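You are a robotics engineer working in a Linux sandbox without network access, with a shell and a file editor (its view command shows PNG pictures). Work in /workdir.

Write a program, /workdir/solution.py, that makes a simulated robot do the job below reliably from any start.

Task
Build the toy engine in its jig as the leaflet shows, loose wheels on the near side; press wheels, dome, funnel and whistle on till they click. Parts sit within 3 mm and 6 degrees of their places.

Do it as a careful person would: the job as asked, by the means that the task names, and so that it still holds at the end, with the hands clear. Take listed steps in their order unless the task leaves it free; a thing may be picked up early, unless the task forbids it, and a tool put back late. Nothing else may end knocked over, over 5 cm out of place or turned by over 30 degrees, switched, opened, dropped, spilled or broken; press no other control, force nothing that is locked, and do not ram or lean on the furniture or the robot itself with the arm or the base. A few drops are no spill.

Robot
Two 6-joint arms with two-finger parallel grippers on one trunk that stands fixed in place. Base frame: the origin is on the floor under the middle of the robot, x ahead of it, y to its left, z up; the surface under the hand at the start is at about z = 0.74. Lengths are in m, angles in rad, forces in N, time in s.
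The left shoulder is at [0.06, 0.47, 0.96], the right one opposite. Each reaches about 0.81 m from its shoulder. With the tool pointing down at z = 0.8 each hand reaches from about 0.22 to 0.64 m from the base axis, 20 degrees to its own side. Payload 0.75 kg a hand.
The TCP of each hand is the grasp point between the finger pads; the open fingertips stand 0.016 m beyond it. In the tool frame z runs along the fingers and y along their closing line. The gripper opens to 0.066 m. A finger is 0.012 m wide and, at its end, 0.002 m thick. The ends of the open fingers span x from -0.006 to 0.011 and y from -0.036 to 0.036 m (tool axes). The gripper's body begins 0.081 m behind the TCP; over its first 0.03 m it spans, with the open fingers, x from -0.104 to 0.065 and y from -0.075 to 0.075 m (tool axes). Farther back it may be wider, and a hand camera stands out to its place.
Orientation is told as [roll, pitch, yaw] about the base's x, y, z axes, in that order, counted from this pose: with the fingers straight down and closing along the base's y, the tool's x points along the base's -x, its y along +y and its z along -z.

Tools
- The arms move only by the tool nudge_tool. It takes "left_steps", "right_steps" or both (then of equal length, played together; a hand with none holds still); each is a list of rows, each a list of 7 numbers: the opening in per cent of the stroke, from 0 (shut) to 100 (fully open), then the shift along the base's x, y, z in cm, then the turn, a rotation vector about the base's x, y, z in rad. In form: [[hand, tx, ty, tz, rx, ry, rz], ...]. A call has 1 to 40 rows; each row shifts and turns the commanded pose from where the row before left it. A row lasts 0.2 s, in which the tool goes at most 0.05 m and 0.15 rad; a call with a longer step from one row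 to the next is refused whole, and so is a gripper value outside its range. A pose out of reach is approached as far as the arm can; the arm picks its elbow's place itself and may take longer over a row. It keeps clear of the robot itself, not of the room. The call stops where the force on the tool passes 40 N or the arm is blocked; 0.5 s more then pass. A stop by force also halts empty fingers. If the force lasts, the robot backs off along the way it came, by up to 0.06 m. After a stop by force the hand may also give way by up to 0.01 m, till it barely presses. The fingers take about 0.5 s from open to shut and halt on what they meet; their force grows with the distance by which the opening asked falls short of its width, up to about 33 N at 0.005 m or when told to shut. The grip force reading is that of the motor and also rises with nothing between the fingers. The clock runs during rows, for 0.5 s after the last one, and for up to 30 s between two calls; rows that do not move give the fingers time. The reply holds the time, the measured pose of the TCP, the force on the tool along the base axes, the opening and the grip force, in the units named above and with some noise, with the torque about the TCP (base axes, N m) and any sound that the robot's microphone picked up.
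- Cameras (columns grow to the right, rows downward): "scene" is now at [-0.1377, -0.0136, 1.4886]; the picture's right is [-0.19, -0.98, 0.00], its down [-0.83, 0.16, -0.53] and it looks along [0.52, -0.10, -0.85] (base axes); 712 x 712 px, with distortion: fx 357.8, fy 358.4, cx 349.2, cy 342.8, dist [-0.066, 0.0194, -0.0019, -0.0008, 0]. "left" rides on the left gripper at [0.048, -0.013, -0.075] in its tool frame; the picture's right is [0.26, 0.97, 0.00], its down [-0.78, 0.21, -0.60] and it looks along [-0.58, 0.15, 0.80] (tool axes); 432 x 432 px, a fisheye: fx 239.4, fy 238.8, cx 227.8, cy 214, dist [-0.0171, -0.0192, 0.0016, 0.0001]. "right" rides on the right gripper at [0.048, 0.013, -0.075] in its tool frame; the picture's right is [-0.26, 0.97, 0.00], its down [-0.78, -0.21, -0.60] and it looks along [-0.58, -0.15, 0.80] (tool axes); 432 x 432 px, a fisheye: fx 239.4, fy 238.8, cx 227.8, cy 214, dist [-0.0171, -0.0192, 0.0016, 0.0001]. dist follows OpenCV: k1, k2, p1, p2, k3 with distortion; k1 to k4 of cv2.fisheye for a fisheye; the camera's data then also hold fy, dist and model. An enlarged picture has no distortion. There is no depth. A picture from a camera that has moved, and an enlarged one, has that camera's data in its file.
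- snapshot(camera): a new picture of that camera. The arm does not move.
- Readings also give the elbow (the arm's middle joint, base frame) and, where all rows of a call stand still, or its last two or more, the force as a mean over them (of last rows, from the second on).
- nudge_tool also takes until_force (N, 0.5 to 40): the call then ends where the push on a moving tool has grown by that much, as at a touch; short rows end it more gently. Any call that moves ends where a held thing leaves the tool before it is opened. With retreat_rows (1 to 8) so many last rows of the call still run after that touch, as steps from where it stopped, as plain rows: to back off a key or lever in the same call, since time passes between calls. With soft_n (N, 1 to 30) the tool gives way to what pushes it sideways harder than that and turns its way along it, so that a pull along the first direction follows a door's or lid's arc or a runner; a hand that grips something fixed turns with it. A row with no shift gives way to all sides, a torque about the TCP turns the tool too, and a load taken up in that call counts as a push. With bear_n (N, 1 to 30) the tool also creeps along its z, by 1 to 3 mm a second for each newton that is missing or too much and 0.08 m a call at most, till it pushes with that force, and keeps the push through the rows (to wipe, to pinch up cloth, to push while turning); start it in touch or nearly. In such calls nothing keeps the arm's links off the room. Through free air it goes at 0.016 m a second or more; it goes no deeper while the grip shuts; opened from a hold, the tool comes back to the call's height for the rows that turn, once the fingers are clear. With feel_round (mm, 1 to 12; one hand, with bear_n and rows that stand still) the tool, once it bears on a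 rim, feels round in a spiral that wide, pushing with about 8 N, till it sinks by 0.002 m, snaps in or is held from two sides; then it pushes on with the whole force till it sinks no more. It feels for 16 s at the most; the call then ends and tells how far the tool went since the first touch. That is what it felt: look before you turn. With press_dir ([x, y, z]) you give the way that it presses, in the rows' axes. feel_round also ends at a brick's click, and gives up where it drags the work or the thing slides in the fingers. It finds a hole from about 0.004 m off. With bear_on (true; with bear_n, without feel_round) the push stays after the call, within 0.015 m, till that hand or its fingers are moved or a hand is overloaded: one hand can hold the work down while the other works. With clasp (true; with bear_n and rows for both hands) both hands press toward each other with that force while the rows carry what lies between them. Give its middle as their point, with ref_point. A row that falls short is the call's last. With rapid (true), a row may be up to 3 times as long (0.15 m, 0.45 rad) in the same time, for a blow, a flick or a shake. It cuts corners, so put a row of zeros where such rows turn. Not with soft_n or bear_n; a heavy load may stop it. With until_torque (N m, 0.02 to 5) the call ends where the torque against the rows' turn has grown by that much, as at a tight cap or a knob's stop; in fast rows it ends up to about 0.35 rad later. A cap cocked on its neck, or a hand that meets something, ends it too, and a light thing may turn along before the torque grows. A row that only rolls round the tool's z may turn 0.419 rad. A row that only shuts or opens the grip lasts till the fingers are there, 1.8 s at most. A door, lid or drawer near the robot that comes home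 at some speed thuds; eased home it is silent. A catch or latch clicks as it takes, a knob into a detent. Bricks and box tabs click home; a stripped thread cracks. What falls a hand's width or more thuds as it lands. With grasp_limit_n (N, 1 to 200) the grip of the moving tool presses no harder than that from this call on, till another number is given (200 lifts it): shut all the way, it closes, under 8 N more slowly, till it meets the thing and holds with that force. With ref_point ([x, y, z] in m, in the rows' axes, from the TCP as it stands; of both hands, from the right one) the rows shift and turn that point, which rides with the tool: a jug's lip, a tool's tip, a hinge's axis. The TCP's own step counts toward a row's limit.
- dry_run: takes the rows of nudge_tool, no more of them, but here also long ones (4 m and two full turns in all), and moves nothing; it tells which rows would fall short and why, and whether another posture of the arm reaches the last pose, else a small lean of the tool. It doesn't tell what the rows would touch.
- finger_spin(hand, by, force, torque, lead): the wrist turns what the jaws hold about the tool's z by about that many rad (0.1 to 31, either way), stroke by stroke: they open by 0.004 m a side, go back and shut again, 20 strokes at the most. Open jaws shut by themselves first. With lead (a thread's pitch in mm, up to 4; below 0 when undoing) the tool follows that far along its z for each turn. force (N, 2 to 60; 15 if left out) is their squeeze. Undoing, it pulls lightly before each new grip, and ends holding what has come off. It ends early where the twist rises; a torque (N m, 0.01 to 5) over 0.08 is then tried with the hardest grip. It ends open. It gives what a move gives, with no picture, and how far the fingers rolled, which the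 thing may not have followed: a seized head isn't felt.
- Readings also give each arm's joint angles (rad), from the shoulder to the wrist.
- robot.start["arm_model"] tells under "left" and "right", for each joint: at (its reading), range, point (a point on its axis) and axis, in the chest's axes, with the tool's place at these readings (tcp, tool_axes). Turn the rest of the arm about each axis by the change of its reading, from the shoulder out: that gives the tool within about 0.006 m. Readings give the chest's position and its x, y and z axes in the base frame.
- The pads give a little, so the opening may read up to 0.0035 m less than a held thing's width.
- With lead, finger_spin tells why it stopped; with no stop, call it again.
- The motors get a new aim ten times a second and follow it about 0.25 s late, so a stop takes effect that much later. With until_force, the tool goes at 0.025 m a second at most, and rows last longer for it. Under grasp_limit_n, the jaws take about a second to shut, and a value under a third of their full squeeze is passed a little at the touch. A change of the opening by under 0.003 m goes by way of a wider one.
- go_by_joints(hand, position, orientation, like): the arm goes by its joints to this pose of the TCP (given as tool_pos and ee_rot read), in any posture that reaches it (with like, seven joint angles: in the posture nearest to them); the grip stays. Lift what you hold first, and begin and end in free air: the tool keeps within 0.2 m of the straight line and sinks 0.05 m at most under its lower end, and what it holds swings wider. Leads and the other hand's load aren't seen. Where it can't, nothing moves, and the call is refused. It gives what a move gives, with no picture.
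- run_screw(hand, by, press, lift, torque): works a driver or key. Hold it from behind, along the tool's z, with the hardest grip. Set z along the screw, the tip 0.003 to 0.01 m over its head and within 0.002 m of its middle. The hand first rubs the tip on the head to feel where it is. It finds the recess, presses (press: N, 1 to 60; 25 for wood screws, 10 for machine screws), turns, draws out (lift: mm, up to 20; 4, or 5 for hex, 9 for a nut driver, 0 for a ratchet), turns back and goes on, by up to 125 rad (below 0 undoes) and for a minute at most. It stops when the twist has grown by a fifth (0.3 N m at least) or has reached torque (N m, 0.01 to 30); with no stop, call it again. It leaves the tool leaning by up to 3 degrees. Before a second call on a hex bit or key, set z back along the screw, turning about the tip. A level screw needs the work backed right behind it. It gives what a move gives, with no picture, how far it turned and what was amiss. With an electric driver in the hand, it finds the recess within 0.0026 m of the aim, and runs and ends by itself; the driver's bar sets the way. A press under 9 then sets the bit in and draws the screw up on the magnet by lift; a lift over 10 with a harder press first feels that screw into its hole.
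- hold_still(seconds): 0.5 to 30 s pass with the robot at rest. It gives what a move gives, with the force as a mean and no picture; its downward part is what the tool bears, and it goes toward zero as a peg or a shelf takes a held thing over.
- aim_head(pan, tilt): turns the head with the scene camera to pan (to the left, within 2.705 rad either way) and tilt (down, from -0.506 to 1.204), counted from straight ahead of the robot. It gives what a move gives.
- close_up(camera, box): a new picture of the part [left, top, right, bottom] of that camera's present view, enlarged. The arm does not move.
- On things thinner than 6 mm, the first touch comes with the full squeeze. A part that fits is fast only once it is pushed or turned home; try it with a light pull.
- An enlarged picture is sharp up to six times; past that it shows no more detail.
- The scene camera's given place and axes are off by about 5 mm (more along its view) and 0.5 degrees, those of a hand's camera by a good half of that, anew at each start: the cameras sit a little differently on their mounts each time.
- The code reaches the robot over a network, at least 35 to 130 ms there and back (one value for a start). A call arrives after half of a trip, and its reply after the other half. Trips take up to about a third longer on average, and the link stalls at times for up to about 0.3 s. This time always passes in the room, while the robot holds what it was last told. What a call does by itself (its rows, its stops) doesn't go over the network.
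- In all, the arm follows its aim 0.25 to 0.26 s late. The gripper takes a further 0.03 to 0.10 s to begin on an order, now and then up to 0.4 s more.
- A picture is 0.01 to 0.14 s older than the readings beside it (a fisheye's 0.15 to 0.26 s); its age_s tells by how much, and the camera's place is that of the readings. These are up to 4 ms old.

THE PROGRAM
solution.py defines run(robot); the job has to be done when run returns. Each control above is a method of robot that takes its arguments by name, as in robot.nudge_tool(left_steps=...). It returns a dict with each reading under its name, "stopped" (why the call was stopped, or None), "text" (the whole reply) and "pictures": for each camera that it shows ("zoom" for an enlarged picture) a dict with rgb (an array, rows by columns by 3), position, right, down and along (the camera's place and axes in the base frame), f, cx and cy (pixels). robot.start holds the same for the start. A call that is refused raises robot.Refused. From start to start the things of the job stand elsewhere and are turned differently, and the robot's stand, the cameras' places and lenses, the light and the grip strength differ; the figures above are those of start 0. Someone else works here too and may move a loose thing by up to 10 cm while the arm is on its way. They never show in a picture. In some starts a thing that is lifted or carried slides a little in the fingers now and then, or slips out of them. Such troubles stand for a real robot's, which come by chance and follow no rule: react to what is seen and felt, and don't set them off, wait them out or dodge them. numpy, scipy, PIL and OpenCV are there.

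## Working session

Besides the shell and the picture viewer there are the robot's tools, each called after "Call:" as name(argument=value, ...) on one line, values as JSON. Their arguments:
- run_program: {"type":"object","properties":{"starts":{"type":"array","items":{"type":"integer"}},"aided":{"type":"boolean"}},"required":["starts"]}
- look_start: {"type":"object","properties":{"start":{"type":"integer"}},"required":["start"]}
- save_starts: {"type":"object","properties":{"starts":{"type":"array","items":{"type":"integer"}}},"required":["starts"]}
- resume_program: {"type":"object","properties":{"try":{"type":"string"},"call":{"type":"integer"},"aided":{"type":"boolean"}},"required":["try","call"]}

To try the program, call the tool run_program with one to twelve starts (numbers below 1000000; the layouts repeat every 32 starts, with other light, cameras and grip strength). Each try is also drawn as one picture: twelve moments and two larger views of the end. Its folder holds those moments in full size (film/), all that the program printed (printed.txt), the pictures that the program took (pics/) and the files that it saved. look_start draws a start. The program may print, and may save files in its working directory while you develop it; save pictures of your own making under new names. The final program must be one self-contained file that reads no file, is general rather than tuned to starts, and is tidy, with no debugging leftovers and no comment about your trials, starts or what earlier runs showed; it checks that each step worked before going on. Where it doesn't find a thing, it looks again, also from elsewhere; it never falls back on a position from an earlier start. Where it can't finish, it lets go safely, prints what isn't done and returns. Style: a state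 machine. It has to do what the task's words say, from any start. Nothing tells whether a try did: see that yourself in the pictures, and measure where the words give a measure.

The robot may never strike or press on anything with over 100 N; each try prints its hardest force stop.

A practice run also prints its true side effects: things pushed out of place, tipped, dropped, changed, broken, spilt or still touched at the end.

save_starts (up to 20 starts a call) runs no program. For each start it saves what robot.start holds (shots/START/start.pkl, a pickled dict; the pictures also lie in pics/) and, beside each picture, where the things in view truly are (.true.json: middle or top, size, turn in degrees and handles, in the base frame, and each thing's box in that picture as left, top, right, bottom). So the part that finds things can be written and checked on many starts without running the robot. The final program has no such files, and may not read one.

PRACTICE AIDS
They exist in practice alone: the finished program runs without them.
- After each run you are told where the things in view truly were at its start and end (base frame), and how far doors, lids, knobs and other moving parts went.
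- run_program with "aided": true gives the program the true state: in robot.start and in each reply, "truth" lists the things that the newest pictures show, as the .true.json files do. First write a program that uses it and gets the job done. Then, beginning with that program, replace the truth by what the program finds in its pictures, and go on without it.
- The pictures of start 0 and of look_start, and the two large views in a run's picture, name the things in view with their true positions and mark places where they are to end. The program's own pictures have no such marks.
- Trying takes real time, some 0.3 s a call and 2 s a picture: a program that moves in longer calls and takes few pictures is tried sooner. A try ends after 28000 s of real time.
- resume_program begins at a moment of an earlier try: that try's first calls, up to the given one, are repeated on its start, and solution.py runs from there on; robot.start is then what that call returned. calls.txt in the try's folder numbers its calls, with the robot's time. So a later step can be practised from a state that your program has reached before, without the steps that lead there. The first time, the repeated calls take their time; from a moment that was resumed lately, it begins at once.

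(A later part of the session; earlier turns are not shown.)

```bash
cd /workdir; cat src/g_plan.py
```

```text
# ----------------------------------------------------------------------------- planning

PARKING = {hand: pose((0.25, side * 0.55, 1.12), DOWN) for hand, side in zip(HANDS, (1, -1))}
LEANS = (0, 12, 24, 30, 36, 45, 54, 63, 78, 90, 102, 117, 126, 135, 145, 160, 180)
BACK = pose(-Z * 0.03)
LIFT = 0.04
FOREARM_CLUSTER = Cluster([Body(Shape().box((-35, 35), (-35, 35), (-300, 0)), np.eye(4))])


def hand_bodies(tool, gap):
    return finger_bodies(tool, gap) + [Body(PALM, tool)]


@functools.cache
def hand_cluster(gap_in_mm):
    return Cluster(hand_bodies(np.eye(4), gap_in_mm * MM))


@functools.cache
def finger_cluster(side):
    return Cluster([Body(FINGERS[side], np.eye(4))])


@functools.cache
def part_cluster(kind):
    return Cluster(kind.bodies(np.eye(4)))


HAND_CORNERS = hand_cluster(50).corners[ConvexHull(hand_cluster(50).corners).vertices]


class Grasp:
    """Where the hand is in a part's frame, how wide it is on the part, and how wide on its way there."""

    def __init__(self, tool, width, opening, lean=0.0, cost=0.0):
        self.tool, self.width, self.opening, self.lean, self.cost = tool, width, opening, lean, cost

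    @property
    def release(self):
        """How wide the hand has to open to let go."""
        return min(self.opening, max(self.width + 4 * MM, self.opening - 7 * MM))

    def slid(self, tool):
        return Grasp(tool, self.width, self.opening, self.lean, self.cost)


class GripGrasp(Grasp):
    """A grip taken with the hand leaning about the closing line, and perhaps askew. It has no opening unless just the pads touch the part."""

    def __init__(self, kind, grip, lean, skew=0.0, roll=0.0):
        askew = about_z(skew) @ rot(np.cross(grip.closing, Z) * roll)
        closing, along = askew @ grip.closing, askew @ rot(grip.closing * lean) @ -Z
        turn = np.c_[np.cross(closing, along), closing, along]
        point = grip.point(lean) + Z * (len(grip.band) - 1) * grip.width / 2 * abs(np.tan(roll))
        self.tool = pose(point - turn @ (PAD_MIDDLE, 0, FINGERTIP - grip.depth), turn)
        self.kind, self.width, self.lean, self.askew = kind, grip.width, lean, np.hypot(skew * (not kind.round), roll)
        self.cost = grip.cost + 3 * self.askew

    def clear(self, gap, back):
        return part_cluster(self.kind).clearance(hand_cluster(round(gap / MM)), self.tool @ pose(-Z * back), 0.01) > 1.4 * MM

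    def touches(self, side):
        finger = shifted(self.tool, Z * 2 * MM) @ pose(Y * side * (self.width / 2 - 3 * MM))
        return part_cluster(self.kind).clearance(finger_cluster(side), finger, 0.01) < 0

    def opening(self):
        if not (all(map(self.touches, FINGERS)) if self.askew else self.clear(self.width + 4 * MM, 0)):
            return None
        return first(gap for gap in np.minimum(self.width + np.array([11, 18, 25]) * MM, FULL_GAP)
                     if all(self.clear(gap - 2 * MM, back) for back in (0, 0.008, 0.018, 0.03)))


@functools.cache
def grasps_of(kind):
    leans = {side * lean for lean in LEANS for side in (1, -1) if lean < (110 if kind.flips else 180)} | {0 if kind.flips else 180}
    rolls = (0, 18 * DEG, -18 * DEG) if kind in (BOILER, SMOKEBOX) else (0,)
    grasps = [GripGrasp(kind, grip, lean * DEG, 0, roll) for grip in kind.grips for lean in sorted(leans) for roll in rolls
              if not roll or grip.closing is Y]
    return [grasp for grasp in grasps if grasp.opening]


@functools.cache
def askew_grasps_of(kind):
    """More grasps, at any lean and not all square to the part's faces: good enough to fetch it from the edge of the reach."""
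    random, count = np.random.default_rng(0), 1500 if kind.round else 6000
    leans = random.choice((1, -1), count) * random.triangular(0, 40, 120, count)
    askew = random.uniform(-1, 1, (count, 2)) * ((9, 5.5) if kind is PLATE else (26, 24)) * (random.random((count, 2)) < 0.75)
    return [GripGrasp(kind, random.choice(kind.grips), *angles) for angles in np.radians(np.c_[leans, askew])]


def swept(place, stroke):
    """Closely spaced poses along a straight stroke."""
    return [shifted(place, stroke * share) for share in np.linspace(0, 1, int(norm(stroke) / 0.013) + 2)]


def strain(q):
    """A cost for postures near the joints' limits or with a stretched elbow; infinite out of reach."""
    room = np.minimum(q - JOINT_RANGE[0], JOINT_RANGE[1] - q) - (0.12, 0.025, 0.2, 0.12, 0.07, 0.12)
    cost = (np.maximum(0, 1 - room / (0.3, 0.12, 0.57, 0.8, 0.38, 0.6)) ** 2) @ (1, 1, 5.2, 1, 1.8, 1)
    return np.where((room > 0).all(-1), cost + 0.05 * np.abs(q[..., 5]), np.inf)


def lean_costs(tools):
    """A cost for a leaning hand; infinite where it lies nearly flat or touches the table."""
    lean = np.arccos(np.clip(-tools[..., 2, 2], -1, 1))
    height = (tools[..., 2, :3] @ HAND_CORNERS.T).min(-1) + tools[..., 2, 3] - TABLE
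    return np.where((lean < 72 * DEG) & (height > 1.1 * MM), (lean / 0.8) ** 2, np.inf)


def slant_costs(tools):
    """A cost for a camera that sees what the fingers hold from the side rather than from above."""
    slant = np.arccos(-tools[..., 2, :3] @ unit(PADS - CAMERA_MOUNTS["left"][:3, 3] * (1, 0, 1)))
    return (np.maximum(0, slant - 40 * DEG) / (18 * DEG)) ** 2


def posture_costs(arm, tools, lift):
    """What poses of the hand cost on a bare table, if it also has to get to where the lift takes it."""
    costs = lean_costs(tools)
    possible = np.isfinite(costs)
    costs[possible] += np.maximum(strain(arm.reach(tools[possible])), 0.5 * strain(arm.reach(pose(lift) @ tools[possible])))
    return costs


class Choice:
    """A pose of a part at which an arm can hold it with a grasp."""

    def __init__(self, cost, arm, grasp, place):
        self.cost, self.arm, self.grasp, self.place = cost, arm, grasp, place
        self.tool = place @ grasp.tool


class Options:
    """The ways to hold a part at one of some poses, by pairs of an arm and a grasp.

    Each pair has a cheap lower bound on its cost; its clearance is only worked out when asked for."""

    def __init__(self, planner, pairs, places, lift, fitting):
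        self.planner, self.pairs, self.places, self.lift, self.fitting = planner, pairs, places, lift, fitting
        self.costs = np.array([[grasp.cost / 2] * len(places) for _, grasp in pairs])
        for arm in planner.arms:
            if own := [k for k, pair in enumerate(pairs) if pair[0] is arm]:
                self.costs[own] += posture_costs(arm, places @ np.array([[pairs[k][1].tool] for k in own]), lift)
        self.bounds, self.choices = self.costs.min(1), {}

    def charge(self, costs):
        self.costs += costs
        self.bounds = self.costs.min(1)

    def sweep(self, choice):
        """The hand's gap and its poses at the part, on its way back, and on its way in from the side."""
        tools = [choice.tool @ BACK] + ([choice.tool] if self.lift[2] else swept(choice.tool, self.lift))
        return choice.grasp.release if self.fitting else choice.grasp.opening, tools

    def best(self, k):
        if k not in self.choices:
            (arm, grasp), best = self.pairs[k], Choice(np.inf, *self.pairs[k], self.places[0])
            for i in np.argsort(self.costs[k]):
                if self.costs[k, i] >= best.cost or not grasp.opening:
                    break
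                choice = Choice(self.costs[k, i], arm, grasp, self.places[i])
                choice.cost += self.planner.crowding(arm, *self.sweep(choice))
                best = min(best, choice, key=lambda option: option.cost)
            self.choices[k] = best
        return self.choices[k]

    def ranked(self, count, extra=0.0):
        """The best few choices, each with its cost plus the extra one of its pair."""
        found, extra = [], np.broadcast_to(extra, self.bounds.shape)
        for k in np.argsort(self.bounds + extra):
            if self.bounds[k] + extra[k] >= (found[count - 1][0] if len(found) >= count else np.inf):
                break
            if np.isfinite(self.best(k).cost):
                found = sorted(found + [(self.best(k).cost + extra[k], k)])
        return [self.best(k) for _, k in found[:count]]

    def least(self):
        return min([choice.cost for choice in self.ranked(1)], default=np.inf)

    def takes(self, kind, rest):
        """The best few choices with which the part could be set down in a rest."""
        tools = pose(Z * TABLE) @ rest @ kind.symmetries @ np.array([[grasp.tool] for _, grasp in self.pairs])
        return self.ranked(10, lean_costs(tools).min(1))


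class Plan:
    """A part is to be picked and then fitted for a step, or used to rake another one out by a stroke, or else set down."""

    def __init__(self, cost, thing, pick, put, step=None):
        self.cost, self.thing, self.pick, self.put, self.step = cost, thing, pick, put, step
        self.raked, self.stroke = None, None


def cheapest(options):
    return min((option for option in options if option and np.isfinite(option.cost)), key=lambda option: option.cost, default=None)


class Planner:
    """Chooses grasps, places and ways among some bodies that stand on the table."""

    def __init__(self, world, arms, bodies):
        self.world, self.arms, self.obstacles = world, arms, Cluster(bodies)

    def clearance(self, arm, cluster, q, limit):
        """How far the hand and the forearm keep from things, and how high the hand's lowest point is."""
        tool = arm.calibration.tool(arm.hand, q)
        forearm = pose(tool[:3, 3] - tool[:3, 2] * HAND_LENGTH, about_z(q[0]) @ about_y(q[1] + q[2]))
        room = self.obstacles.clearance(cluster, tool, limit)
        if forearm[2, 3] < TABLE + 0.3:
            room = min(room, self.obstacles.clearance(FOREARM_CLUSTER, forearm, limit))
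        return room, (cluster.corners @ tool[2, :3]).min() + tool[2, 3] - TABLE

    def crowding(self, arm, gap, tools):
        """What it costs that things come near the hand in these poses; infinite if they touch."""
        room = 0.01
        for q in arm.reach(np.array(tools)):
            room = self.clearance(arm, hand_cluster(round(gap / MM)), q, room)[0] if np.isfinite(q).all() else 0
            if room < 0.8 * MM:
                return np.inf
        return 3 * (1 - room / 0.01) ** 3

    def picks(self, kind, place, pairs=None):
        return Options(self, pairs or list(itertools.product(self.arms, grasps_of(kind))), place @ kind.symmetries, Z * LIFT, False)

    def fetches(self, thing):
        """The picks for setting a part down elsewhere: square ones, and askew ones if those are hard."""
        picks = self.picks(thing.kind, thing.pose)
        if picks.least() <= 4.5:
            return picks
        askew = self.picks(thing.kind, thing.pose, list(itertools.product(self.arms, askew_grasps_of(thing.kind))))
        return self.picks(thing.kind, thing.pose, picks.pairs + [(choice.arm, choice.grasp) for choice in askew.ranked(8)])

    def fits(self, step, pairs=None):
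        pairs = pairs or list(itertools.product(self.arms, grasps_of(step.kind)))
        places = pose(Z * step.short) @ self.world.jig @ step.place @ step.kind.symmetries
        options = Options(self, pairs, places, step.entry * (step.catches[0] + 0.012 - step.short), True)
        if step.kind is WHEEL:
            options.charge([[0 if 20 * DEG < grasp.lean < 40 * DEG else np.inf] for _, grasp in pairs])
        elif step.kind is not AXLE:
            options.charge(slant_costs(places @ np.array([[grasp.tool] for _, grasp in pairs])))
        return options

    def spots(self, kind, rest):
        """Poses at which a part can be set down clear of everything else, and what their crowding costs."""
        grid = self.world.jig[:3, 3] + np.mgrid[-0.22:0.2:0.02, -0.45:0.46:0.025, 0:1].reshape(3, -1).T
        radius = np.linalg.norm(apply(rest, kind.corners)[:, :2], axis=1).max()
        to_edge = grid[:, 0] - grid[0, 0] + 0.05
        room = np.min([self.obstacles.distances(grid + Z * height) for height in (0.004, 0.11)] + [to_edge], axis=0) - radius
        turns = [pose(rotation=rot(Z * yaw)) @ rest for yaw in np.arange(12) * np.pi / 6]
        turns = turns[:1] if kind.round and abs(rest[2, 2]) > 0.99 else turns
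        free = np.flatnonzero((room > (-0.07 if kind is PLATE else 0.018)) & (grid[:, 0] > 0.25))
        free = free[::len(free) * len(turns) // 2500 + 1]
        return (np.array([pose(grid[k]) @ turn for k in free for turn in turns]).reshape(-1, 4, 4),
                np.repeat(2 * (1 - room[free].clip(0, 0.07) / 0.07) ** 2, len(turns)))

    def relay(self, thing, takes, onward, rest):
        """A plan that sets the part down in a rest with one of the takes, where one of the onward choices gets at it."""
        kind, legs = thing.kind, [takes] + ([onward] if onward else [])
        spots, crowding = self.spots(kind, rest)
        if not takes or not len(spots):
            return None
        places = spots[:, None] @ kind.symmetries
        bounds = [np.array([end.cost + posture_costs(end.arm, places @ end.grasp.tool, Z * LIFT).min(1) for end in leg]) for leg in legs]
        totals, best = crowding + sum(bound.min(0) for bound in bounds), None
        roomy = (k for k in np.argsort(totals) if np.isfinite(totals[k]) and self.room(kind, spots[k]) > 0.014)
        for k in itertools.islice(roomy, 50):
            if best and totals[k] > best.cost - 0.1:
                break
            ways = [cheapest(Plan(leg[i].cost + at.cost, thing, leg[i], at) for i in np.argsort(bound[:, k])[:2]
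                             for at in self.picks(kind, spots[k], [(leg[i].arm, leg[i].grasp)]).ranked(1))
                    for leg, bound in zip(legs, bounds)]
            if all(ways):
                best = cheapest([best, Plan(crowding[k] + sum(way.cost for way in ways), thing, ways[0].pick, ways[0].put)])
        return best

    def direct(self, thing, puts, step=None):
        """The best plan that puts the part in place with the grasp that picks it."""
        picks, best = self.picks(thing.kind, thing.pose, puts.pairs), None
        for k in np.argsort(picks.bounds + puts.bounds):
            if picks.bounds[k] + puts.bounds[k] >= (best.cost if best else np.inf):
                break
            if np.isfinite(picks.best(k).cost):
                best = cheapest([best, Plan(picks.best(k).cost + puts.best(k).cost, thing, picks.best(k), puts.best(k), step)])
        return best

    def room(self, kind, place):
        """How far a part at a pose keeps from things."""
        return self.obstacles.clearance(part_cluster(kind), place, 0.02)

    def strokes(self, thing):
        """Straight pushes that bring a part to where it can be picked, even if it strays a little, with their costs; the best first."""
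        room, lengths = self.room(thing.kind, thing.pose), np.arange(0.03, 0.28, 0.025)
        ways = [self.world.jig[:3, :3] @ about_z(heading) @ X for heading in np.arange(32) * np.pi / 16]
        fetches, free = np.full((len(ways), len(lengths)), 12.0), np.zeros((len(ways), len(lengths)), bool)
        for i, way in enumerate(ways):
            for k, moved in enumerate(shifted(thing.pose, way * length) for length in lengths):
                if self.room(thing.kind, moved) < min(4 * MM, room - 1.5 * MM):
                    break
                free[i, k], fetches[i, k] = True, min(self.picks(thing.kind, moved).least(), 9)
        strokes = []
        for i, k in np.argwhere(fetches < 8):
            strays = [j % len(ways) for j in range(i - 3, i + 4) if free[j % len(ways), 0] and (abs(j - i) < 2 or room < 6 * MM)]
            shorter = fetches[i, k - 1] if k else 8
            if shorter > 1.5:
                strokes.append((0.35 * (fetches[i, k] + fetches[strays, k].max()) + 0.3 * shorter + 10 * lengths[k], ways[i] * lengths[k]))
        return sorted(strokes, key=lambda stroke: stroke[0])

    def rakes(self, thing, stroke):
        """The ways to hold the footplate aslant, with its lower end just above the table, so that it can push a part along a stroke."""
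        way, part, places, costs = unit(stroke), Cluster(thing.bodies), [], []
        line, bulk = pose(np.r_[thing.middle[:2], TABLE + 4 * MM], np.c_[way, np.cross(Z, way), Z]), ConvexHull(thing.kind.corners).volume
        for dip in np.radians((8, 25, 45, 70, 90, 110)):
            tilted = pose(rotation=about_y(dip))
            lowest = min(apply(tilted, PLATE.corners), key=lambda corner: corner[2])
            starts = (line @ shifted(tilted, (-lowest[0] - back, 0, -lowest[2])) for back in np.arange(0.012, 0.2, 0.003))
            start = next(start for start in starts if part.clearance(part_cluster(PLATE), start, 0.02) > 0.01)
            for aside in sorted(np.arange(-36, 37, 6) * MM, key=abs):
                place = shifted(start, line[:3, 1] * aside)
                if (room := min(self.room(PLATE, passed) for passed in swept(place, stroke))) > 2.5 * MM:
                    places += list(place @ PLATE.symmetries)
                    costs += [(aside / 0.015) ** 2 + (np.sin(dip) * bulk / 8e-5) ** 2 + (4 * MM / room) ** 2] * len(PLATE.symmetries)
                    if room > 8 * MM:
                        break
        if not places:
            return None
        pairs = [(arm, grasp) for arm in self.arms for grasp in grasps_of(PLATE) if abs(grasp.lean) < 60 * DEG]
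        options = Options(self, pairs, np.array(places), stroke, True)
        options.charge(costs)
        return options

    def detour(self, thing, puts):
        """The best plan that sets the part down on the way to its place, upright if one move can do that."""
        kind, picks, onward = thing.kind, self.fetches(thing), puts.ranked(6)
        rests = kind.rests[:1] + [rest for rest in kind.rests[1:] if not thing.upright and abs(rest[2, 2] - thing.pose[2, 2]) > 0.5]
        for targets, rest in itertools.product((onward, []), rests) if onward else ():
            if relay := self.relay(thing, picks.takes(kind, rest), targets, rest):
                relay.cost += 2 + 3 * thing.relays + (0 if targets else 20)
                return relay
        return None

    def pinches(self, step):
        """The best way to pinch a wheelset: one fingertip on top of the far wheel, the other at the near hub."""
        choices = []
        for arm, lean, side in itertools.product(self.arms, np.arange(-35, 36, 5) * DEG, (1, -1)):
            turn = rot(X * lean) @ rot(-Y * 19.5 * DEG) @ rot(Z * side * np.pi / 2) @ DOWN
            tip = np.array([PAD_MIDDLE, np.sign(turn[0, 1]) * FULL_GAP / 2, FINGERTIP])
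            tread = self.world.jig @ pose((0.025, step.y, AXLE_HEIGHT * MM), rot(X * lean)) @ pose(Z * 0.022)
            tool = pose(tread[:3, 3] - self.world.jig[:3, :3] @ turn @ tip, self.world.jig[:3, :3] @ turn)
            cost = posture_costs(arm, tool[None], tread[:3, 2] * 0.03)[0] + (lean / 0.6) ** 2
            if np.isfinite(cost):
                cost += self.crowding(arm, FULL_GAP, [tool, shifted(tool, tread[:3, 2] * 0.025)])
                choices.append(Choice(cost, arm, Grasp(inv(tread) @ tool, FULL_GAP, FULL_GAP), tread))
        return cheapest(choices)

    def pokes(self, thing, hub, radius, stroke):
        """The best pose in which the shut fingers end a stroke against a part, with their tips at a radius above a hub."""
        part, options, best = Cluster(thing.bodies), [], None
        for arm, lean, tilt, quarter in itertools.product(self.arms, np.arange(-36, 37, 12) * DEG, np.arange(0, 37, 12) * DEG, range(4)):
            leaning = self.world.jig[:3, :3] @ rot(X * lean)
            turn = leaning @ rot(-Y * tilt) @ rot(Z * quarter * np.pi / 2) @ DOWN
            tool = pose(hub + leaning[:, 2] * radius - turn @ PADS, turn)
            options.append((posture_costs(arm, tool[None], Z * 0.03)[0], arm, tool))
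        for cost, arm, tool in sorted(options, key=lambda option: option[0]):
            if cost >= (best.cost if best else np.inf):
                break
            backs = (back for back in np.arange(0, 0.012, 0.5 * MM)
                     if part.clearance(hand_cluster(0), shifted(tool, -unit(stroke) * back), 0.01) > 0)
            if (back := next(backs, None)) is not None:
                end = shifted(tool, -unit(stroke) * back)
                cost += (back / 0.005) ** 2 + self.crowding(arm, 0, [end, shifted(end, -stroke), shifted(end, Z * 0.03 - stroke)])
                best = cheapest([best, Choice(cost, arm, Grasp(np.eye(4), 0, 0), end)])
        return best

    def lifted(self, arm, cluster):
        """The pose to which the hand lifts what it has taken: straight up, or aslant if something hangs over it."""
        def room(lift):
            tools = np.array([shifted(arm.tool, lift * share) for share in np.linspace(0.25, 1, 7)])
            return min(self.obstacles.clearance(cluster, tool, 2.5 * MM) for tool in tools) - np.isnan(arm.reach(tools)).any()

        slants = [about_z(heading) @ X * length for length in (0.02, 0.045) for heading in np.arange(8) * np.pi / 4]
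        lifts = [Z * LIFT] + ([Z * LIFT + slant for slant in slants] if room(Z * LIFT) < 0.5 * MM else [])
        return shifted(arm.tool, max(lifts, key=lambda lift: room(lift) - 0.03 * norm(lift)))

    def raised(self, arm, cluster, q, level):
        """The posture in which the hand's lowest point is up at a level, drawn in as far as the reach needs."""
        tool = arm.calibration.tool(arm.hand, q)
        lift = Z * max(0, level - self.clearance(arm, cluster, q, 0)[1])
        inward = unit((SHOULDERS[arm.hand] - tool[:3, 3] + tool[:3, 2] * HAND_LENGTH) * (1, 1, 0))
        options = arm.reach(np.array([shifted(tool, lift + inward * pull) for pull in np.arange(0, 0.25, 0.01)]))
        return next((option for option in options if option[2] > min(q[2], 0.55)), q + (0, -2 * lift[2], 0, 0, 0, 0))

    def route(self, arm, cluster, goal, margin):
        """Postures that lead the hand up, over everything in between, and down to the goal."""
        def shortfall(start, end, least):
            count = int(norm((end - start) * (5, 5, 4, 2, 2, 1)) / 0.12) + 2
            rooms = [self.clearance(arm, cluster, q, least) for q in np.linspace(start, end, count)]
            return least - min(min(room, height + 0.01) for room, height in rooms) - 2 * MM

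        routes, narrow = [], [self.clearance(arm, cluster, q, margin)[0] for q in (arm.q, goal)]
        for level in (0.085, 0.13, 0.18, 0.23, 0.29):
            knots = [arm.q] + [self.raised(arm, cluster, q, level) for q in (arm.q, goal)] + [goal]
            routes.append((sum(max(0, shortfall(*leg)) for leg in zip(knots, knots[1:], (narrow[0], margin, narrow[1]))), knots[1:]))
            if routes[-1][0] == 0:
                break
        return min(routes, key=lambda route: route[0])[1]


def plan_step(world, arms, step):
    """The next thing to do for a step: fit a part, bring one into reach, or clear away what is in the way."""
    room = [body for back in (0, 0.02) for body in step.kind.bodies(world.jig @ shifted(step.place, step.entry * back))]
    blockers = in_the_way(world, [], room)
    if any(thing.kind is not step.kind for thing in blockers) or len(blockers) > 1:
        return plan_clearing(world, arms, [], room) or first(plan_raking(world, arms, thing) for thing in blockers)
    planners = {thing: Planner(world, arms, world.bodies(thing)) for thing in blockers or world.loose_things() if thing.kind is step.kind}
    best = cheapest(planner.direct(thing, planner.fits(step), step) for thing, planner in planners.items())
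    for thing, planner in planners.items():
        if not best or best.cost > planner.picks(thing.kind, thing.pose).least() + planner.fits(step).least() + 3:
            best = cheapest([best, planner.detour(thing, planner.fits(step))])
    bare = Planner(world, arms, world.fixtures() + world.engine())
    for thing, planner in planners.items():
        for options in (lambda among: among.fits(step), lambda among: among.fetches(thing))[:1 if best else 2]:
            free = options(bare)
            if options(planner).least() > free.least() + 2.5:
                gap, tools = free.sweep(free.ranked(1)[0])
                if plan := plan_clearing(world, arms, [thing], [body for tool in tools for body in hand_bodies(tool, gap)]):
                    return plan
    return best or first(plan_raking(world, arms, thing) for thing in planners if bare.fetches(thing).least() > 8)


def in_the_way(world, spared, sweep):
    """The loose parts that some bodies would touch."""
    cluster = Cluster(sweep)
    return [thing for thing in world.loose_things() if thing not in spared
            and cluster.clearance(part_cluster(thing.kind), thing.pose, 0.01) < 4 * MM]


def plan_clearing(world, arms, spared, sweep):
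    """A plan that takes a loose part out of the way of some bodies."""
    shadow = [Body(body.shape, shifted(body.pose, -Z * drop)) for body in sweep for drop in (0, 0.04)]
    return first(plan_removal(world, arms, thing, shadow) for thing in in_the_way(world, spared, sweep) if thing.relays < 3)


def plan_removal(world, arms, thing, shunned=()):
    """A plan that sets a part down where it is in nobody's way and can be picked when its turn comes."""
    picks, step = Planner(world, arms, world.bodies(thing)).fetches(thing), last_step(thing.kind)
    onward = Planner(world, arms, world.fixtures() + world.engine_before(step)).fits(step).ranked(6)
    apron = [Body(APRON, world.jig)] if any(map(world.lacks, STEPS[:6])) else []
    later = Planner(world, arms, world.bodies(thing) + world.engine_before(step) + apron + list(shunned))
    return first(later.relay(thing, picks.takes(thing.kind, rest), targets, rest) for rest in thing.kind.rests for targets in (onward, []))


def plan_unloading(world, arms, thing, take):
    """A plan that sets down a held part: so that it stands if that can be done, or else just as it hangs."""
    planner, hanging = Planner(world, arms, world.bodies(thing)), thing.kind.resting(thing.pose)
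    rests = thing.kind.rests + [shifted(hanging, Z * height) for height in (0, 0.008, 0.02)]
    return first(planner.relay(thing, [take], [], rest) for rest in rests)


def plan_raking(world, arms, thing):
    """The next thing to do so that the footplate pushes a part out of where no hand gets at it."""
    plate = first(other for other in world.loose_things() if other.kind is PLATE and other is not thing)
    if not plate or thing.relays > 4:
        return None
    bare, planner = Planner(world, arms, world.fixtures() + world.engine()), Planner(world, arms, world.bodies(plate))
    among, plans = Planner(world, arms, [body for body in world.bodies(thing) if body.shape not in PLATE.pieces[0]]), []
    for cost, stroke in bare.strokes(thing)[:30]:
        if plans and cost > min(plan.cost for plan in plans) - 1:
            break
        path = [body for passed in swept(thing.pose, stroke) for body in thing.kind.bodies(passed)]
        blockers = in_the_way(world, [thing], path)
        rakes = (bare if blockers else among).rakes(thing, stroke) or bare.rakes(thing, stroke)
        if rakes and np.isfinite(rakes.least()):
            put = rakes.ranked(1)[0]
            path += [body for passed in swept(put.place, stroke) for body in hand_bodies(passed @ put.grasp.tool, FULL_GAP) + PLATE.bodies(passed)]
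            blockers = set(blockers + in_the_way(world, [thing, plate], path))
            plan = plan_clearing(world, arms, [thing], path) if blockers else planner.direct(plate, rakes)
            if plan and not blockers:
                plan.raked, plan.stroke = thing, stroke
            if plan := plan or not blockers and planner.detour(plate, rakes):
                plan.cost += cost + (0 if plan.raked else put.cost + 2 * len(blockers))
                plans.append(plan)
    return cheapest(plans)


def plan_ahead(world, arms):
    """A plan that fetches a part from where the growing engine would shut it in, while the footplate is still at hand."""
    now = Planner(world, arms, world.fixtures() + world.engine())
    for thing in world.loose_things():
        if thing.relays < 4:
            later = Planner(world, arms, world.fixtures() + world.engine_before(last_step(thing.kind))).picks(thing.kind, thing.pose).least()
            if later > 2 and later > min(now.picks(thing.kind, thing.pose).least() + 2, 8):
                plan = plan_removal(world, arms, thing) if later > 8 or not thing.relays else None
                if plan := plan or later > 8 and plan_raking(world, arms, thing):
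                    return plan
    return None
```

```bash
cd /workdir; cat src/j_job.py; cat src/f_world.py
```

```text
# ----------------------------------------------------------------------------- the job

SETBACKS_A_STEP = 8


class Job:
    """The state machine: each state does one thing, checks it, and returns the next state."""

    def __init__(self, robot):
        self.link, self.world = Link(robot), World()
        calibration = Calibration(np.array([0.48, 0, TABLE + 0.04]))
        self.arms = [Arm(self.link, hand, calibration) for hand in HANDS]
        self.eyes = Eyes(self.link, self.world)
        self.hands = Hands(self.link, self.eyes, self.arms, self.world)
        self.plan, self.unsure, self.setbacks = None, False, Counter()

    def run(self, state):
        while state:
            try:
                state = state()
            except Trouble as trouble:
                print(f"Setback: {trouble}.")
                self.setbacks[self.world.next_step] += 1
                state = self.recover if self.setbacks[self.world.next_step] <= SETBACKS_A_STEP else self.give_up

    def start(self):
        """Clears the view and finds the jig, turning the head if need be, and then the parts."""
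        for arm in self.arms:
            arm.swing(arm.reach(PARKING[arm.hand]))
        for pan in (None, 0.0, 0.3, -0.3):
            if pan is not None:
                self.link.call("aim_head", pan=pan, tilt=1.0)
            if self.eyes.find_jig():
                self.eyes.survey(fallen=False)
                return self.calibrate
        self.world.jig = None
        raise Trouble("the jig is not to be seen")

    def calibrate(self):
        for arm in self.arms[::-1]:
            if arm not in self.hands.calibrated:
                self.hands.calibrate(arm)
        self.hands.sweep(fallen=False)
        return self.choose

    def choose(self):
        world, step = self.world, self.world.next_step
        if len(self.hands.calibrated) < len(self.arms):
            return self.calibrate
        if any(thing.astray for thing in world.things):
            return self.push_back
        if self.unsure:
            return self.survey
        if world.unsecured() and not any(map(world.lacks, STEPS[:6])):
            return self.press
        if step is None:
            return self.finish
        self.plan = (step is STEPS[0] or step.kind is PLATE) and plan_ahead(world, self.arms) or plan_step(world, self.arms, step)
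        if not self.plan:
            return self.doubt
        return self.verify if self.plan.raked else self.pick

    def doubt(self):
        """There is no plan: the parts that are needed, and those by the jig, may not lie as they seemed to."""
        world, step = self.world, self.world.next_step
        beside = in_the_way(world, [], [Body(APRON, world.jig)])
        for thing in world.loose_things():
            if (thing.kind is step.kind or thing in beside) and not self.hands.examine(thing):
                world.forget(thing)
        raise Trouble(f"there is no way to fit {step}")

    def verify(self):
        """Has a close look at a part before it is pushed about."""
        thing, before = self.plan.raked, self.plan.raked.middle
        if not self.hands.examine(thing):
            self.world.forget(thing)
            raise Trouble(f"the {thing.kind.name} is not where it was")
        return self.choose if norm(thing.middle - before) > 4 * MM else self.pick

    def pick(self):
        if not self.hands.grasp(self.plan.thing, self.plan.pick):
            return self.choose
        self.hands.withdraw()
        return self.fit if self.plan.step else self.rake if self.plan.raked else self.set_down

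    def set_down(self):
        self.hands.set_down(self.plan.put)
        return self.choose

    def rake(self):
        self.hands.rake(self.plan)
        return self.survey

    def fit(self):
        (self.hands.thread if self.plan.step.kind is WHEEL else self.hands.fit)(self.plan.step, self.plan.put)
        return self.inspect

    def inspect(self):
        self.hands.inspect(self.plan.thing)
        return self.choose

    def push_back(self):
        self.hands.push_flush(first(thing for thing in self.world.things if thing.astray))
        return self.choose

    def press(self):
        """Presses home a part that has not clicked or is not right down."""
        thing = self.world.unsecured()[0]
        thing.presses += 1
        if thing.kind is WHEEL:
            self.hands.push_flush(self.world.in_line(AXLE, thing.step))
            self.hands.pinch(thing)
        else:
            self.hands.push_down(thing)
        if not thing.home and thing.presses > 1:
            raise Trouble(f"{thing.step} does not go home")
        return self.choose

    def survey(self):
        """Checks the parts on the engine that may have come off, and then those on the table."""
        world = self.world
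        for thing in world.unsecured():
            if thing.kind is AXLE and world.in_line(WHEEL, thing.step):
                continue
            if not self.hands.examine(thing):
                world.things.remove(thing)
            thing.astray |= thing.kind is AXLE and abs(thing.pose[2, 2]) > 0.18
        for thing in world.loose_things():
            if thing.pushed and not self.hands.examine(thing):
                world.things.remove(thing)
            thing.pushed = False
        self.hands.park()
        self.eyes.survey(fallen=True)
        self.hands.sweep(fallen=True)
        if (step := world.next_step) and step.kind in world.missing():
            if self.hands.examine(dropped_in := Thing(step.kind, world.jig @ step.place, step)):
                world.things.append(dropped_in)
        self.unsure = False
        return self.choose

    def recover(self):
        """Backs the hand out, and puts down what it still holds."""
        if self.world.jig is None:
            return self.start
        self.unsure = True
        self.hands.unload()
        return self.choose

    def finish(self):
        self.hands.park()
        view = self.eyes.engine_view()
        unseen = [str(thing.step) for thing in self.world.things
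                  if thing.kind in (WHEEL, *CAPS) and not (self.eyes.sight_seated(view, thing) or self.hands.examine(thing))]
        self.hands.park()
        print("The engine is built." if not unseen else f"All is fitted, but the last pictures do not confirm {', '.join(unseen)}.")

    def give_up(self):
        """Lets go safely and tells what is not done."""
        for action in (self.hands.unload, self.hands.unload, self.hands.park) if self.world.jig is not None else ():
            with contextlib.suppress(Trouble):
                action()
        print("Not done:", ", ".join(str(step) for step in STEPS if self.world.lacks(step) or not self.world.part_of(step).home))


def run(robot):
    job = Job(robot)
    job.run(job.start)
# ----------------------------------------------------------------------------- the table

class Thing:
    """One part, where it is believed to be.

    On the engine it has the step that put it there, and it is home once it has clicked or is known to be right down.
    An axle is astray once it has been pushed back in its slot; a pushed part has not been seen since it was raked."""

    def __init__(self, kind, place, step=None):
        self.kind, self.pose, self.step, self.relays, self.presses = kind, place, step, 0, 0
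        self.home = self.astray = self.pushed = False

    @property
    def bodies(self):
        return self.kind.bodies(self.pose)

    @property
    def middle(self):
        return apply(self.pose, self.kind.middle)

    @property
    def upright(self):
        return (abs(self.pose[2, 2]) if self.kind.flips else self.pose[2, 2]) > 0.95

    @property
    def propped(self):
        """Whether it lies as it only can when it leans on something."""
        ups = (self.pose @ self.kind.symmetries)[:, 2, :3]
        return max((ups @ rest[2, :3]).max() for rest in self.kind.rests) < (0.99 if self.kind.round else 0.998)

    def doubt(self, shift, height, turn):
        """Its likely motions on the table; one that leans may also tilt."""
        tilt = turn * self.propped
        return spread_of((shift, shift, max(height, 0.01 * tilt)), (tilt, tilt, 0 if self.kind.round and self.upright and not tilt else turn))


class World:
    """The jig, the leaflet and the parts that have been found. Ghosts are finds that a closer look has not borne out."""

    def __init__(self):
        self.jig, self.leaflet, self.things, self.ghosts = None, None, [], []

    def fixtures(self):
        leaflet = [] if self.leaflet is None else [Body(LEAFLET, self.leaflet, "white")]
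        return [Body(STAND, np.eye(4), "black")] + leaflet

    def engine(self, without=None):
        return [Body(JIG, self.jig, "wood")] + [body for thing in self.things if thing.step and thing is not without
                                                for body in thing.bodies]

    def engine_before(self, step):
        """The engine as it will stand when a step's turn has come."""
        return [Body(JIG, self.jig, "wood")] + [body for done in STEPS[:STEPS.index(step)] for body in done.kind.bodies(self.jig @ done.place)]

    def part_of(self, step):
        return next((thing for thing in self.things if thing.step is step), None)

    def in_line(self, kind, step):
        """The part of a kind that is on the engine in line with a step's place."""
        return first(thing for thing in self.things if thing.kind is kind and thing.step and thing.step.y == step.y)

    @property
    def next_step(self):
        return next(filter(self.lacks, STEPS), None)

    def lacks(self, step):
        return self.part_of(step) is None

    def loose_things(self):
        return [thing for thing in self.things if not thing.step]

    def unsecured(self):
        """The parts on the engine that are not home yet, axles last."""
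        return sorted((thing for thing in self.things if thing.step and not thing.home), key=lambda thing: (thing.kind is AXLE, abs(thing.step.y)))

    def loose(self, without=None):
        return [body for thing in self.loose_things() if thing is not without for body in thing.bodies]

    def bodies(self, without=None):
        return self.fixtures() + self.engine(without) + self.loose(without)

    def missing(self):
        """The kinds of the parts that have not been found, one entry a part."""
        return list((Counter(step.kind for step in STEPS) - Counter(thing.kind for thing in self.things)).elements())

    def forget(self, thing):
        self.things.remove(thing)
        self.ghosts.append(thing)

    def believes(self, thing):
        """Whether a find is within the arms' reach, and not where the like of it has proved false twice."""
        return (min(norm((thing.middle - shoulder)[:2]) for shoulder in SHOULDERS.values()) < 0.775
                and sum(ghost.kind is thing.kind and norm(ghost.middle - thing.middle) < 0.015 for ghost in self.ghosts) < 2)

    def mat_points(self):
        return self.jig[:3, 3] + np.mgrid[-0.2:0.2:0.008, -0.55:0.55:0.008, 0:1].reshape(3, -1).T


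class Ground:
    """Views from one eye, laid flat on a stretch of the table, in which parts are found by their colours."""

    STEP = 1.5 * MM

    def __init__(self, views, low, high, known):
        self.views, self.eye, self.low = views, views[0].eye, np.asarray(low, float)
        rows, columns = np.mgrid[low[0]:high[0]:self.STEP, low[1]:high[1]:self.STEP]
        grid = np.stack([rows, columns, np.full(rows.shape, TABLE)], -1)
        self.open = np.zeros(rows.shape, np.uint8)
        self.chances = {colour: np.zeros(rows.shape, np.float32) for colour in COLOURS[1:]}
        for view in views:
            pixels = view.project(grid)
            fresh = view.shows(pixels, 2) & (self.open == 0)
            self.open[fresh] = 1
            for colour, chance in self.chances.items():
                chance[fresh] = sample(view.chance(colour), pixels[fresh])
        self.guesses = {}
        self.cover(known)

    def cells(self, points):
        """The column and row on which the eye sees each point."""
        drop = np.maximum(self.eye[2] - points[:, 2:], 0.01)
        return ((self.eye + (points - self.eye) * (self.eye[2] - TABLE) / drop)[:, :2] - self.low)[:, ::-1] / self.STEP

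    def paint(self, canvas, body, value, origin=(0, 0)):
        for corners in body.shape.corners:
            outline = cv2.convexHull(((self.cells(apply(body.pose, corners)) - origin) * 8).round().astype(np.int32))
            cv2.fillConvexPoly(canvas, outline, value, shift=3)

    def cover(self, bodies):
        """Leaves out what these bodies hide."""
        hidden = np.zeros_like(self.open)
        for body in bodies:
            self.paint(hidden, body, 1)
        self.open &= 1 - cv2.dilate(hidden, np.ones((3, 3), np.uint8))

    def hidden(self, thing):
        """Whether most of a part would not show."""
        mask = np.zeros_like(self.open)
        for body in thing.bodies:
            self.paint(mask, body, 1)
        return (mask & self.open).sum() <= 0.5 * mask.sum()

    def patches(self, colour):
        mask = cv2.morphologyEx((self.chances[colour] > 0.5) * self.open, cv2.MORPH_OPEN, np.ones((3, 3), np.uint8))
        return [tuple(stats) for stats in cv2.connectedComponentsWithStats(mask)[2][1:] if 35 < stats[4] < 30000]

    def fit(self, kind, place, patch):
        """Slides the part's silhouette over a patch. Gives the area explained, its share of the whole, and the pose."""
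        cells = self.cells(apply(place, kind.corners))
        origin = np.floor(cells.min(0)) - 4
        labels = np.zeros((np.ceil(cells.max(0)) + 5 - origin).astype(int)[::-1], np.uint8)
        for label, body in enumerate(kind.bodies(place), 1):
            self.paint(labels, body, label, origin)
        around = cv2.dilate(labels, np.ones((7, 7), np.uint8)).astype(bool) & (labels == 0)
        margin = np.maximum(np.array(labels.shape[::-1]) - patch[2:4], 0) + 5
        corner, size = np.array(patch[:2]) - margin, np.array(patch[2:4]) + 2 * margin

        def window(image):
            return cv2.warpAffine(image, np.c_[np.eye(2), -corner], tuple(map(int, size)), flags=cv2.INTER_NEAREST)

        def slide(image, template):
            return cv2.matchTemplate(image, template.astype(np.float32), cv2.TM_CCORR)

        seen = window(self.open).astype(np.float32)
        gain = -slide(seen * window(self.chances[kind.colour]), around)
        for label, (_, colour) in enumerate(kind.pieces, 1):
            gain += slide(seen * (1.7 * window(self.chances[colour]) - 0.7), labels == label)
        _, best, _, at = cv2.minMaxLoc(gain)
        share = best / max(slide(seen, labels > 0)[at[::-1]], 0.5 * np.count_nonzero(labels))
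        nearer = 1 - kind.height / 2 / (self.eye[2] - TABLE)
        return best, share, shifted(place, np.r_[(corner + at - origin)[::-1] * self.STEP * nearer, 0])

    def guess(self, kind, patch, fallen):
        """The best fit to a patch for each way that the part can lie, the best first; standing is likelier."""
        if (kind, patch, fallen) not in self.guesses:
            centre = np.r_[self.low + (np.array(patch[:2]) + np.array(patch[2:4]) / 2)[::-1] * self.STEP, TABLE]
            centre[:2] += (self.eye - centre)[:2] * kind.height / 2 / (self.eye[2] - TABLE)
            count = 6 if kind is CAB else 30 if kind is PLATE else 12
            upright, fits = [0] if kind.round else np.arange(count) * 2 * np.pi / kind.turns / count, []
            for k, lie in enumerate(kind.lies if fallen else kind.lies[:1]):
                places = [pose(centre, rot(Z * yaw)) @ lie for yaw in (np.arange(24) * np.pi / 12 if k else upright)]
                area, share, place = self.fit(kind, max((self.fit(kind, place, patch) for place in places), key=lambda fit: fit[0])[2], patch)
                fits.append((area * (0.9 if k else 1), share, place))
            self.guesses[kind, patch, fallen] = sorted(fits, key=lambda fit: -fit[0])
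        return self.guesses[kind, patch, fallen]

    def match(self, thing, hiders):
        views = [view for view in self.views if view.shows(view.project(thing.middle), -20)]
        return Match(views or self.views, thing.bodies, hiders, thing.middle, thing.doubt(3 * MM, 0, 0.1))

    def confirms(self, thing, hiders):
        """Whether a part still lies where it was."""
        match = self.match(thing, hiders)
        return match.score > 0.62 and np.abs(match.amounts).max() < 2.5

    def find(self, kinds, hiders, fallen, believes):
        """The parts of these kinds that show, best explained first, each confirmed by its edges."""
        kinds, found, refused = list(kinds), [], set()
        while True:
            guesses = [(*self.guess(kind, patch, fallen)[0][:2], kind, patch) for kind in dict.fromkeys(kinds)
                       for patch in self.patches(kind.colour) if (kind, patch) not in refused]
            guesses = [guess for guess in guesses if guess[1] > 0.3]
            if not guesses:
                return found
            most, _, kind, patch = max(guesses, key=lambda guess: guess[0] * guess[1])
            things = [Thing(kind, place) for area, _, place in self.guess(kind, patch, fallen) if area > 0.6 * most]
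            matches = [(self.match(thing, hiders + [body for other in found for body in other.bodies]), thing) for thing in things]
            match, thing = max(matches, key=lambda pair: pair[0].score + 0.06 * pair[1].upright - 0.06 * pair[1].propped)
            if match.score < 0.62 or not believes(thing):
                refused.add((kind, patch))
                continue
            thing.pose = match.motion @ thing.pose
            found.append(thing)
            kinds.remove(kind)
            self.cover(thing.bodies)
```

```bash
cd /workdir; sed -n 1,250p src/i_hands.py
```

```text
# ----------------------------------------------------------------------------- handling

RETRY_OFFSETS = np.array([(0, 0, 0), (0, 0, 0), (0, 1.3, 0.012), (0, -1.3, -0.012), (1.3, 0, -0.012), (-1.3, 0, 0.012)]) * (MM, MM, 1)


class Load:
    """A part in the fingers. hold is where the hand is seen to be in the part's frame, and taken is where it closed."""

    def __init__(self, arm, thing, grasp, hold):
        self.arm, self.thing, self.grasp, self.hold, self.taken = arm, thing, grasp, hold, hold

    @property
    def place(self):
        return self.arm.tool @ inv(self.hold)

    @property
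    def firm(self):
        return -5 * MM < self.arm.gap - self.grasp.width < 3 * MM


class Hands:
    """What the arms can do with the parts. One arm works at a time, while the other is parked."""

    def __init__(self, link, eyes, arms, world):
        self.link, self.eyes, self.arms, self.world = link, eyes, arms, world
        self.calibrated, self.out, self.load, self.way_out = set(), None, None, None

    def along(self, vector):
        """A vector of the jig's frame in the world."""
        return self.world.jig[:3, :3] @ vector

    def park(self):
        if self.out:
            self.travel(self.out, PARKING[self.out.hand], self.out.opening)
            self.out = None

    def carried(self, arm, opening=0.0):
        """The hand, with the part that it holds or else also with its fingers as they are about to open."""
        load = self.load.thing.kind.bodies(inv(self.load.hold)) if self.load else finger_bodies(np.eye(4), opening)
        return Cluster(hand_bodies(np.eye(4), arm.gap) + load)

    def travel(self, arm, tool, opening=0.0):
        """Takes the hand to a pose by a way that clears everything, once the other arm is out of the way."""
        if self.out is not arm:
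            self.park()
            self.out = arm
        goal = arm.calibration.joints(arm.hand, tool)
        if not np.isfinite(goal).all():
            raise Trouble(f"a pose is out of the {arm.hand} arm's reach")
        planner = Planner(self.world, self.arms, self.world.bodies(self.load and self.load.thing))
        self.way_out = None
        for posture in planner.route(arm, self.carried(arm, opening), goal, 0.02 if arm in self.calibrated else 0.045):
            if norm(posture - arm.goal) > 0.005:
                arm.swing(posture)
            arm.opening = opening

    def outlooks(self, arm, point, count):
        """Postures, well above everything, in which the hand's camera looks at a point."""
        random, planner, postures = np.random.default_rng(0), Planner(self.world, self.arms, self.world.bodies()), []
        toward = unit((SHOULDERS[arm.hand] - point) * (1, 1, 0))
        for _ in range(20 * count):
            place = point + toward * random.uniform(0, 0.3) + random.uniform((-0.1, -0.1, 0.12), (0.1, 0.1, 0.26))
            tool = pose(place, rot(np.r_[random.normal(0, 0.45, 2), 0]) @ rot(Z * random.uniform(-np.pi, np.pi)) @ DOWN)
            camera, q = tool @ CAMERA_MOUNTS[arm.hand], arm.reach(tool)
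            if strain(q) < 2 and camera[:3, 2] @ unit(point + Z * 0.04 - camera[:3, 3]) > 0.88 and len(postures) < count:
                room, height = planner.clearance(arm, hand_cluster(66), q, 0.05)
                postures += [(q, tool, point - camera[:3, 3])] if room >= 0.05 and height > 0.11 else []
        return postures

    def look_down(self, arm, point):
        """The hand's view of a point from steeply above and past the fingers; None if it cannot look there."""
        def flaw(posture):
            _, tool, sight = posture
            around = point + np.r_[np.eye(3), -np.eye(3)] * 0.025
            return unit(sight)[2] + sum(finger.hides(point - sight, around).mean() for finger in finger_bodies(tool, FULL_GAP))

        if not (postures := self.outlooks(arm, point, 60)):
            return None
        self.travel(arm, min(postures, key=flaw)[1], opening=FULL_GAP)
        return self.eyes.hand_view(arm)

    def examine(self, thing):
        """Looks for a part where it is believed to be, with one hand's camera and then the other's. Tells whether it is there."""
        arms = sorted(self.arms, key=lambda arm: norm(SHOULDERS[arm.hand] - thing.middle) - 0.1 * (arm is self.out))
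        return any((view := self.look_down(arm, thing.middle)) and self.eyes.confirm(arm, view, thing) for arm in arms)

    def calibrate(self, arm):
        """Looks at the jig from the postures that tell the most about the arm, and at the fingers."""
        def worth(k):
            distance = norm(postures[k][2])
            noise = np.repeat([distance ** 2 * 0.01, distance * 0.008], 3) ** 2
            return np.linalg.slogdet(arm.calibration.camera_doubt(arm.hand, postures[k][0]) / noise + np.eye(6))[1]

        postures, seen = self.outlooks(arm, self.world.jig[:3, 3], 150), 0
        for gap in [FULL_GAP, 0.02, 0.04] * 4:
            if seen < 7 and postures:
                self.travel(arm, postures.pop(max(range(len(postures)), key=worth))[1], opening=gap)
                view = self.eyes.hand_view(arm)
                seen += self.eyes.sight_engine(arm, view) is not None
                self.eyes.sight_fingers(arm, view)
        if seen < 4:
            raise Trouble(f"the {arm.hand} hand's camera does not find the jig")
        self.calibrated.add(arm)

    def sweep(self, fallen):
        """Looks over the table with the hands' cameras till all parts are found, first where the head cannot see."""
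        jig = self.world.jig[:3, 3]
        for places in ([(-0.2, 0.12), (-0.2, 0.38)], [(0.1, 0.08), (0.12, 0.38), (-0.05, 0.3)]):
            for (arm, side), (x, y) in itertools.product(zip(self.arms, (1, -1)), places):
                point = jig + (x, side * y, 0)
                if self.world.missing() and (view := self.look_down(arm, point)):
                    self.world.things += self.eyes.search(view, point, 0.2, self.world.missing(), fallen)

    def grasp(self, thing, choice):
        """Closes the fingers on a part. Tells whether it still lay where the choice was made for."""
        arm, grasp, turn = choice.arm, choice.grasp, inv(thing.pose) @ choice.place
        self.travel(arm, shifted(choice.tool @ BACK, Z * 0.025), opening=grasp.opening)
        for doubt, back in ((3 * MM, 0.022), (1 * MM, 0.004)):
            view = self.eyes.hand_view(arm)
            if not self.eyes.locate_loose(arm, view, thing, doubt, 12 * doubt):
                if not self.eyes.refind(view, thing):
                    self.world.forget(thing)
                    raise Trouble(f"the {thing.kind.name} is not where it was")
                self.withdraw()
                return False
            target = thing.pose @ turn @ grasp.tool
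            self.way_out = target @ BACK
            arm.glide(target @ pose(-Z * back))
        arm.settle(target @ pose(-Z * back), tolerance(1.5, 1.5, 1.5, 0.03), PADS)
        arm.settle(target, tolerance(1, 1, 0.8, 0.03), PADS)
        arm.set_gap(0)
        off, closing = difference(inv(thing.pose @ turn) @ arm.tool, grasp.tool), grasp.tool[:3, 1]
        hold = stepped(grasp.tool, np.r_[off[:3] - closing * (off[:3] @ closing), closing * (off[3:] @ closing)])
        load = Load(arm, thing, grasp, hold)
        if not load.firm:
            arm.set_gap(grasp.opening)
            grasp.cost += 1
            raise Trouble(f"the fingers did not close squarely on the {thing.kind.name}")
        self.load = load
        self.way_out = Planner(self.world, self.arms, self.world.bodies(thing)).lifted(arm, self.carried(arm))
        return True

    def withdraw(self):
        """Takes the hand out of the narrow place where it is, if it is in one."""
        if self.way_out is not None:
            target, self.way_out = self.way_out, None
            self.out.glide(target)

    def let_go(self, relaxed=True):
        """Opens the fingers so far that they keep as clear of the part as of its neighbours."""
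        load, arm = self.load, self.load.arm
        planner = Planner(self.world, self.arms, self.world.bodies(load.thing))

        def room(gap):
            cluster = hand_cluster(round(gap / MM))
            return min([(gap - load.grasp.width) / 2] + [planner.obstacles.clearance(cluster, arm.tool @ back, 0.01) + 1 * MM
                                                         for back in (np.eye(4), BACK)])

        if relaxed:
            arm.relax()
        load.thing.pose = load.place
        self.load, self.way_out = None, arm.tool @ BACK
        arm.set_gap(max(np.linspace(load.grasp.release, min(load.grasp.width + 0.022, FULL_GAP), 8), key=room))
        self.withdraw()

    def check_hold(self, view, doubt=1.0, wary=False):
        """Sees how the part is held. Tells how well it shows."""
        load = self.load
        load.thing.pose = load.place
        close = self.eyes.enlarged(load.arm.hand, view, load.thing.middle, 0.035) if load.thing.kind is AXLE else view
        return self.eyes.sight_held(close, load, doubt, wary) if load.firm else 0.0

    def learn_hold(self):
        """Sees how the part has been taken while it is still over the table, where it shows best."""
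        if self.check_hold(self.eyes.hand_view(self.load.arm), doubt=2.4) < 0.45:
            raise Trouble(f"the {self.load.thing.kind.name} has not come up in the fingers as it was taken")
        self.load.taken = self.load.hold

    def look(self, seat=np.eye(4)):
        """Checks the part in the fingers. Gives its seat on the engine, as the same picture shows it.

        A keeper is hard to make out here, since its sides mirror the wood."""
        load, view = self.load, self.eyes.hand_view(self.load.arm)
        load.thing.pose = load.place
        fix = self.eyes.sight_engine(load.arm, view)
        wary = load.thing.kind is KEEPER
        if self.check_hold(view, wary=wary) < (0.33 if wary else 0.45):
            raise Trouble(f"the {load.thing.kind.name} is not in the fingers as it was")
        return view, seat if fix is None else fix @ seat

    def set_down(self, choice):
        """Lowers the part till the table bears it; from higher up if it does not show how it is held."""
        load, arm = self.load, self.load.arm
        self.travel(arm, pose(Z * 0.035) @ choice.place @ load.hold)
        doubt = 1.5 * MM if self.check_hold(self.eyes.hand_view(arm), doubt=2.0) > 0.6 else 0.012
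        target = choice.place @ load.hold
        self.way_out = shifted(target, Z * LIFT)
        arm.glide(shifted(target, Z * (4 * MM + 2 * doubt)))
        arm.advance(target, PADS, -Z, -doubt, 2.5 * MM, 2.5 * MM)
        self.let_go()
        load.thing.pose, load.thing.relays = choice.place, load.thing.relays + 1
        if not self.eyes.locate_loose(arm, self.eyes.hand_view(arm), load.thing, 3 * MM, 0.2):
            raise Trouble(f"the {load.thing.kind.name} does not lie as it was set down")

    def unload(self):
        """Backs the hand out and sets down what it holds; a part that has left the fingers counts as missing."""
        self.withdraw()
        load = self.load
        if load and not load.firm:
            self.load = None
            self.world.things.remove(load.thing)
        elif load:
            load.thing.pose = load.place
            plan = plan_unloading(self.world, self.arms, load.thing, Choice(0, load.arm, load.grasp.slid(load.hold), load.place))
            if not plan:
                raise Trouble(f"there is no place to put the {load.thing.kind.name} down")
            self.set_down(plan.put)

    def rake(self, plan):
        """Pushes a part over the table with the lower end of the footplate, and lays that back."""
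        load, arm, thing = self.load, self.load.arm, plan.raked
        self.travel(arm, pose(Z * 0.035) @ plan.put.place @ load.hold)
        self.look()
        start, corners = plan.put.place @ load.hold, apply(plan.put.place, PLATE.corners)
        self.way_out = shifted(start, Z * LIFT)
        thing.relays, thing.pushed = thing.relays + 1, True
        arm.glide(shifted(start, Z * 4 * MM))
        arm.settle(start, tolerance(2, 2, 1.2, 0.03), apply(inv(start), corners[corners[:, 2].argmin()]), tries=4)
        arm.glide(shifted(start, plan.stroke + unit(plan.stroke) * 8 * MM), 0.008)
        self.way_out, thing.pose = shifted(arm.tool, Z * LIFT - unit(plan.stroke) * 0.025), shifted(thing.pose, plan.stroke)
        self.withdraw()
        self.set_down(plan.pick)

    def hover(self, step, choice, offset):
        """Brings the part to an offset from its place. Gives that place, in a turn that suits how it is now held."""
        load = self.load
        self.learn_hold()
        for _ in range(3):
            place = pose(-Z * step.short) @ choice.place
            self.travel(load.arm, pose(self.along(offset)) @ place @ load.hold)
            view, _ = self.look()
            if (slide := np.abs(difference(load.hold, choice.grasp.tool) / tolerance(2, 2, 2, 0.04)).max()) < 1:
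                break
            planner = Planner(self.world, [load.arm], self.world.bodies(load.thing))
            choices = planner.fits(step, [(load.arm, load.grasp.slid(load.hold))]).ranked(1)
            if not choices and slide > 2:
                raise Trouble(f"the {step.kind.name} has slid too far in the fingers")
            choice = first(choices) or choice
            if norm(difference(pose(-Z * step.short) @ choice.place, place)) < 0.01:
                break
```

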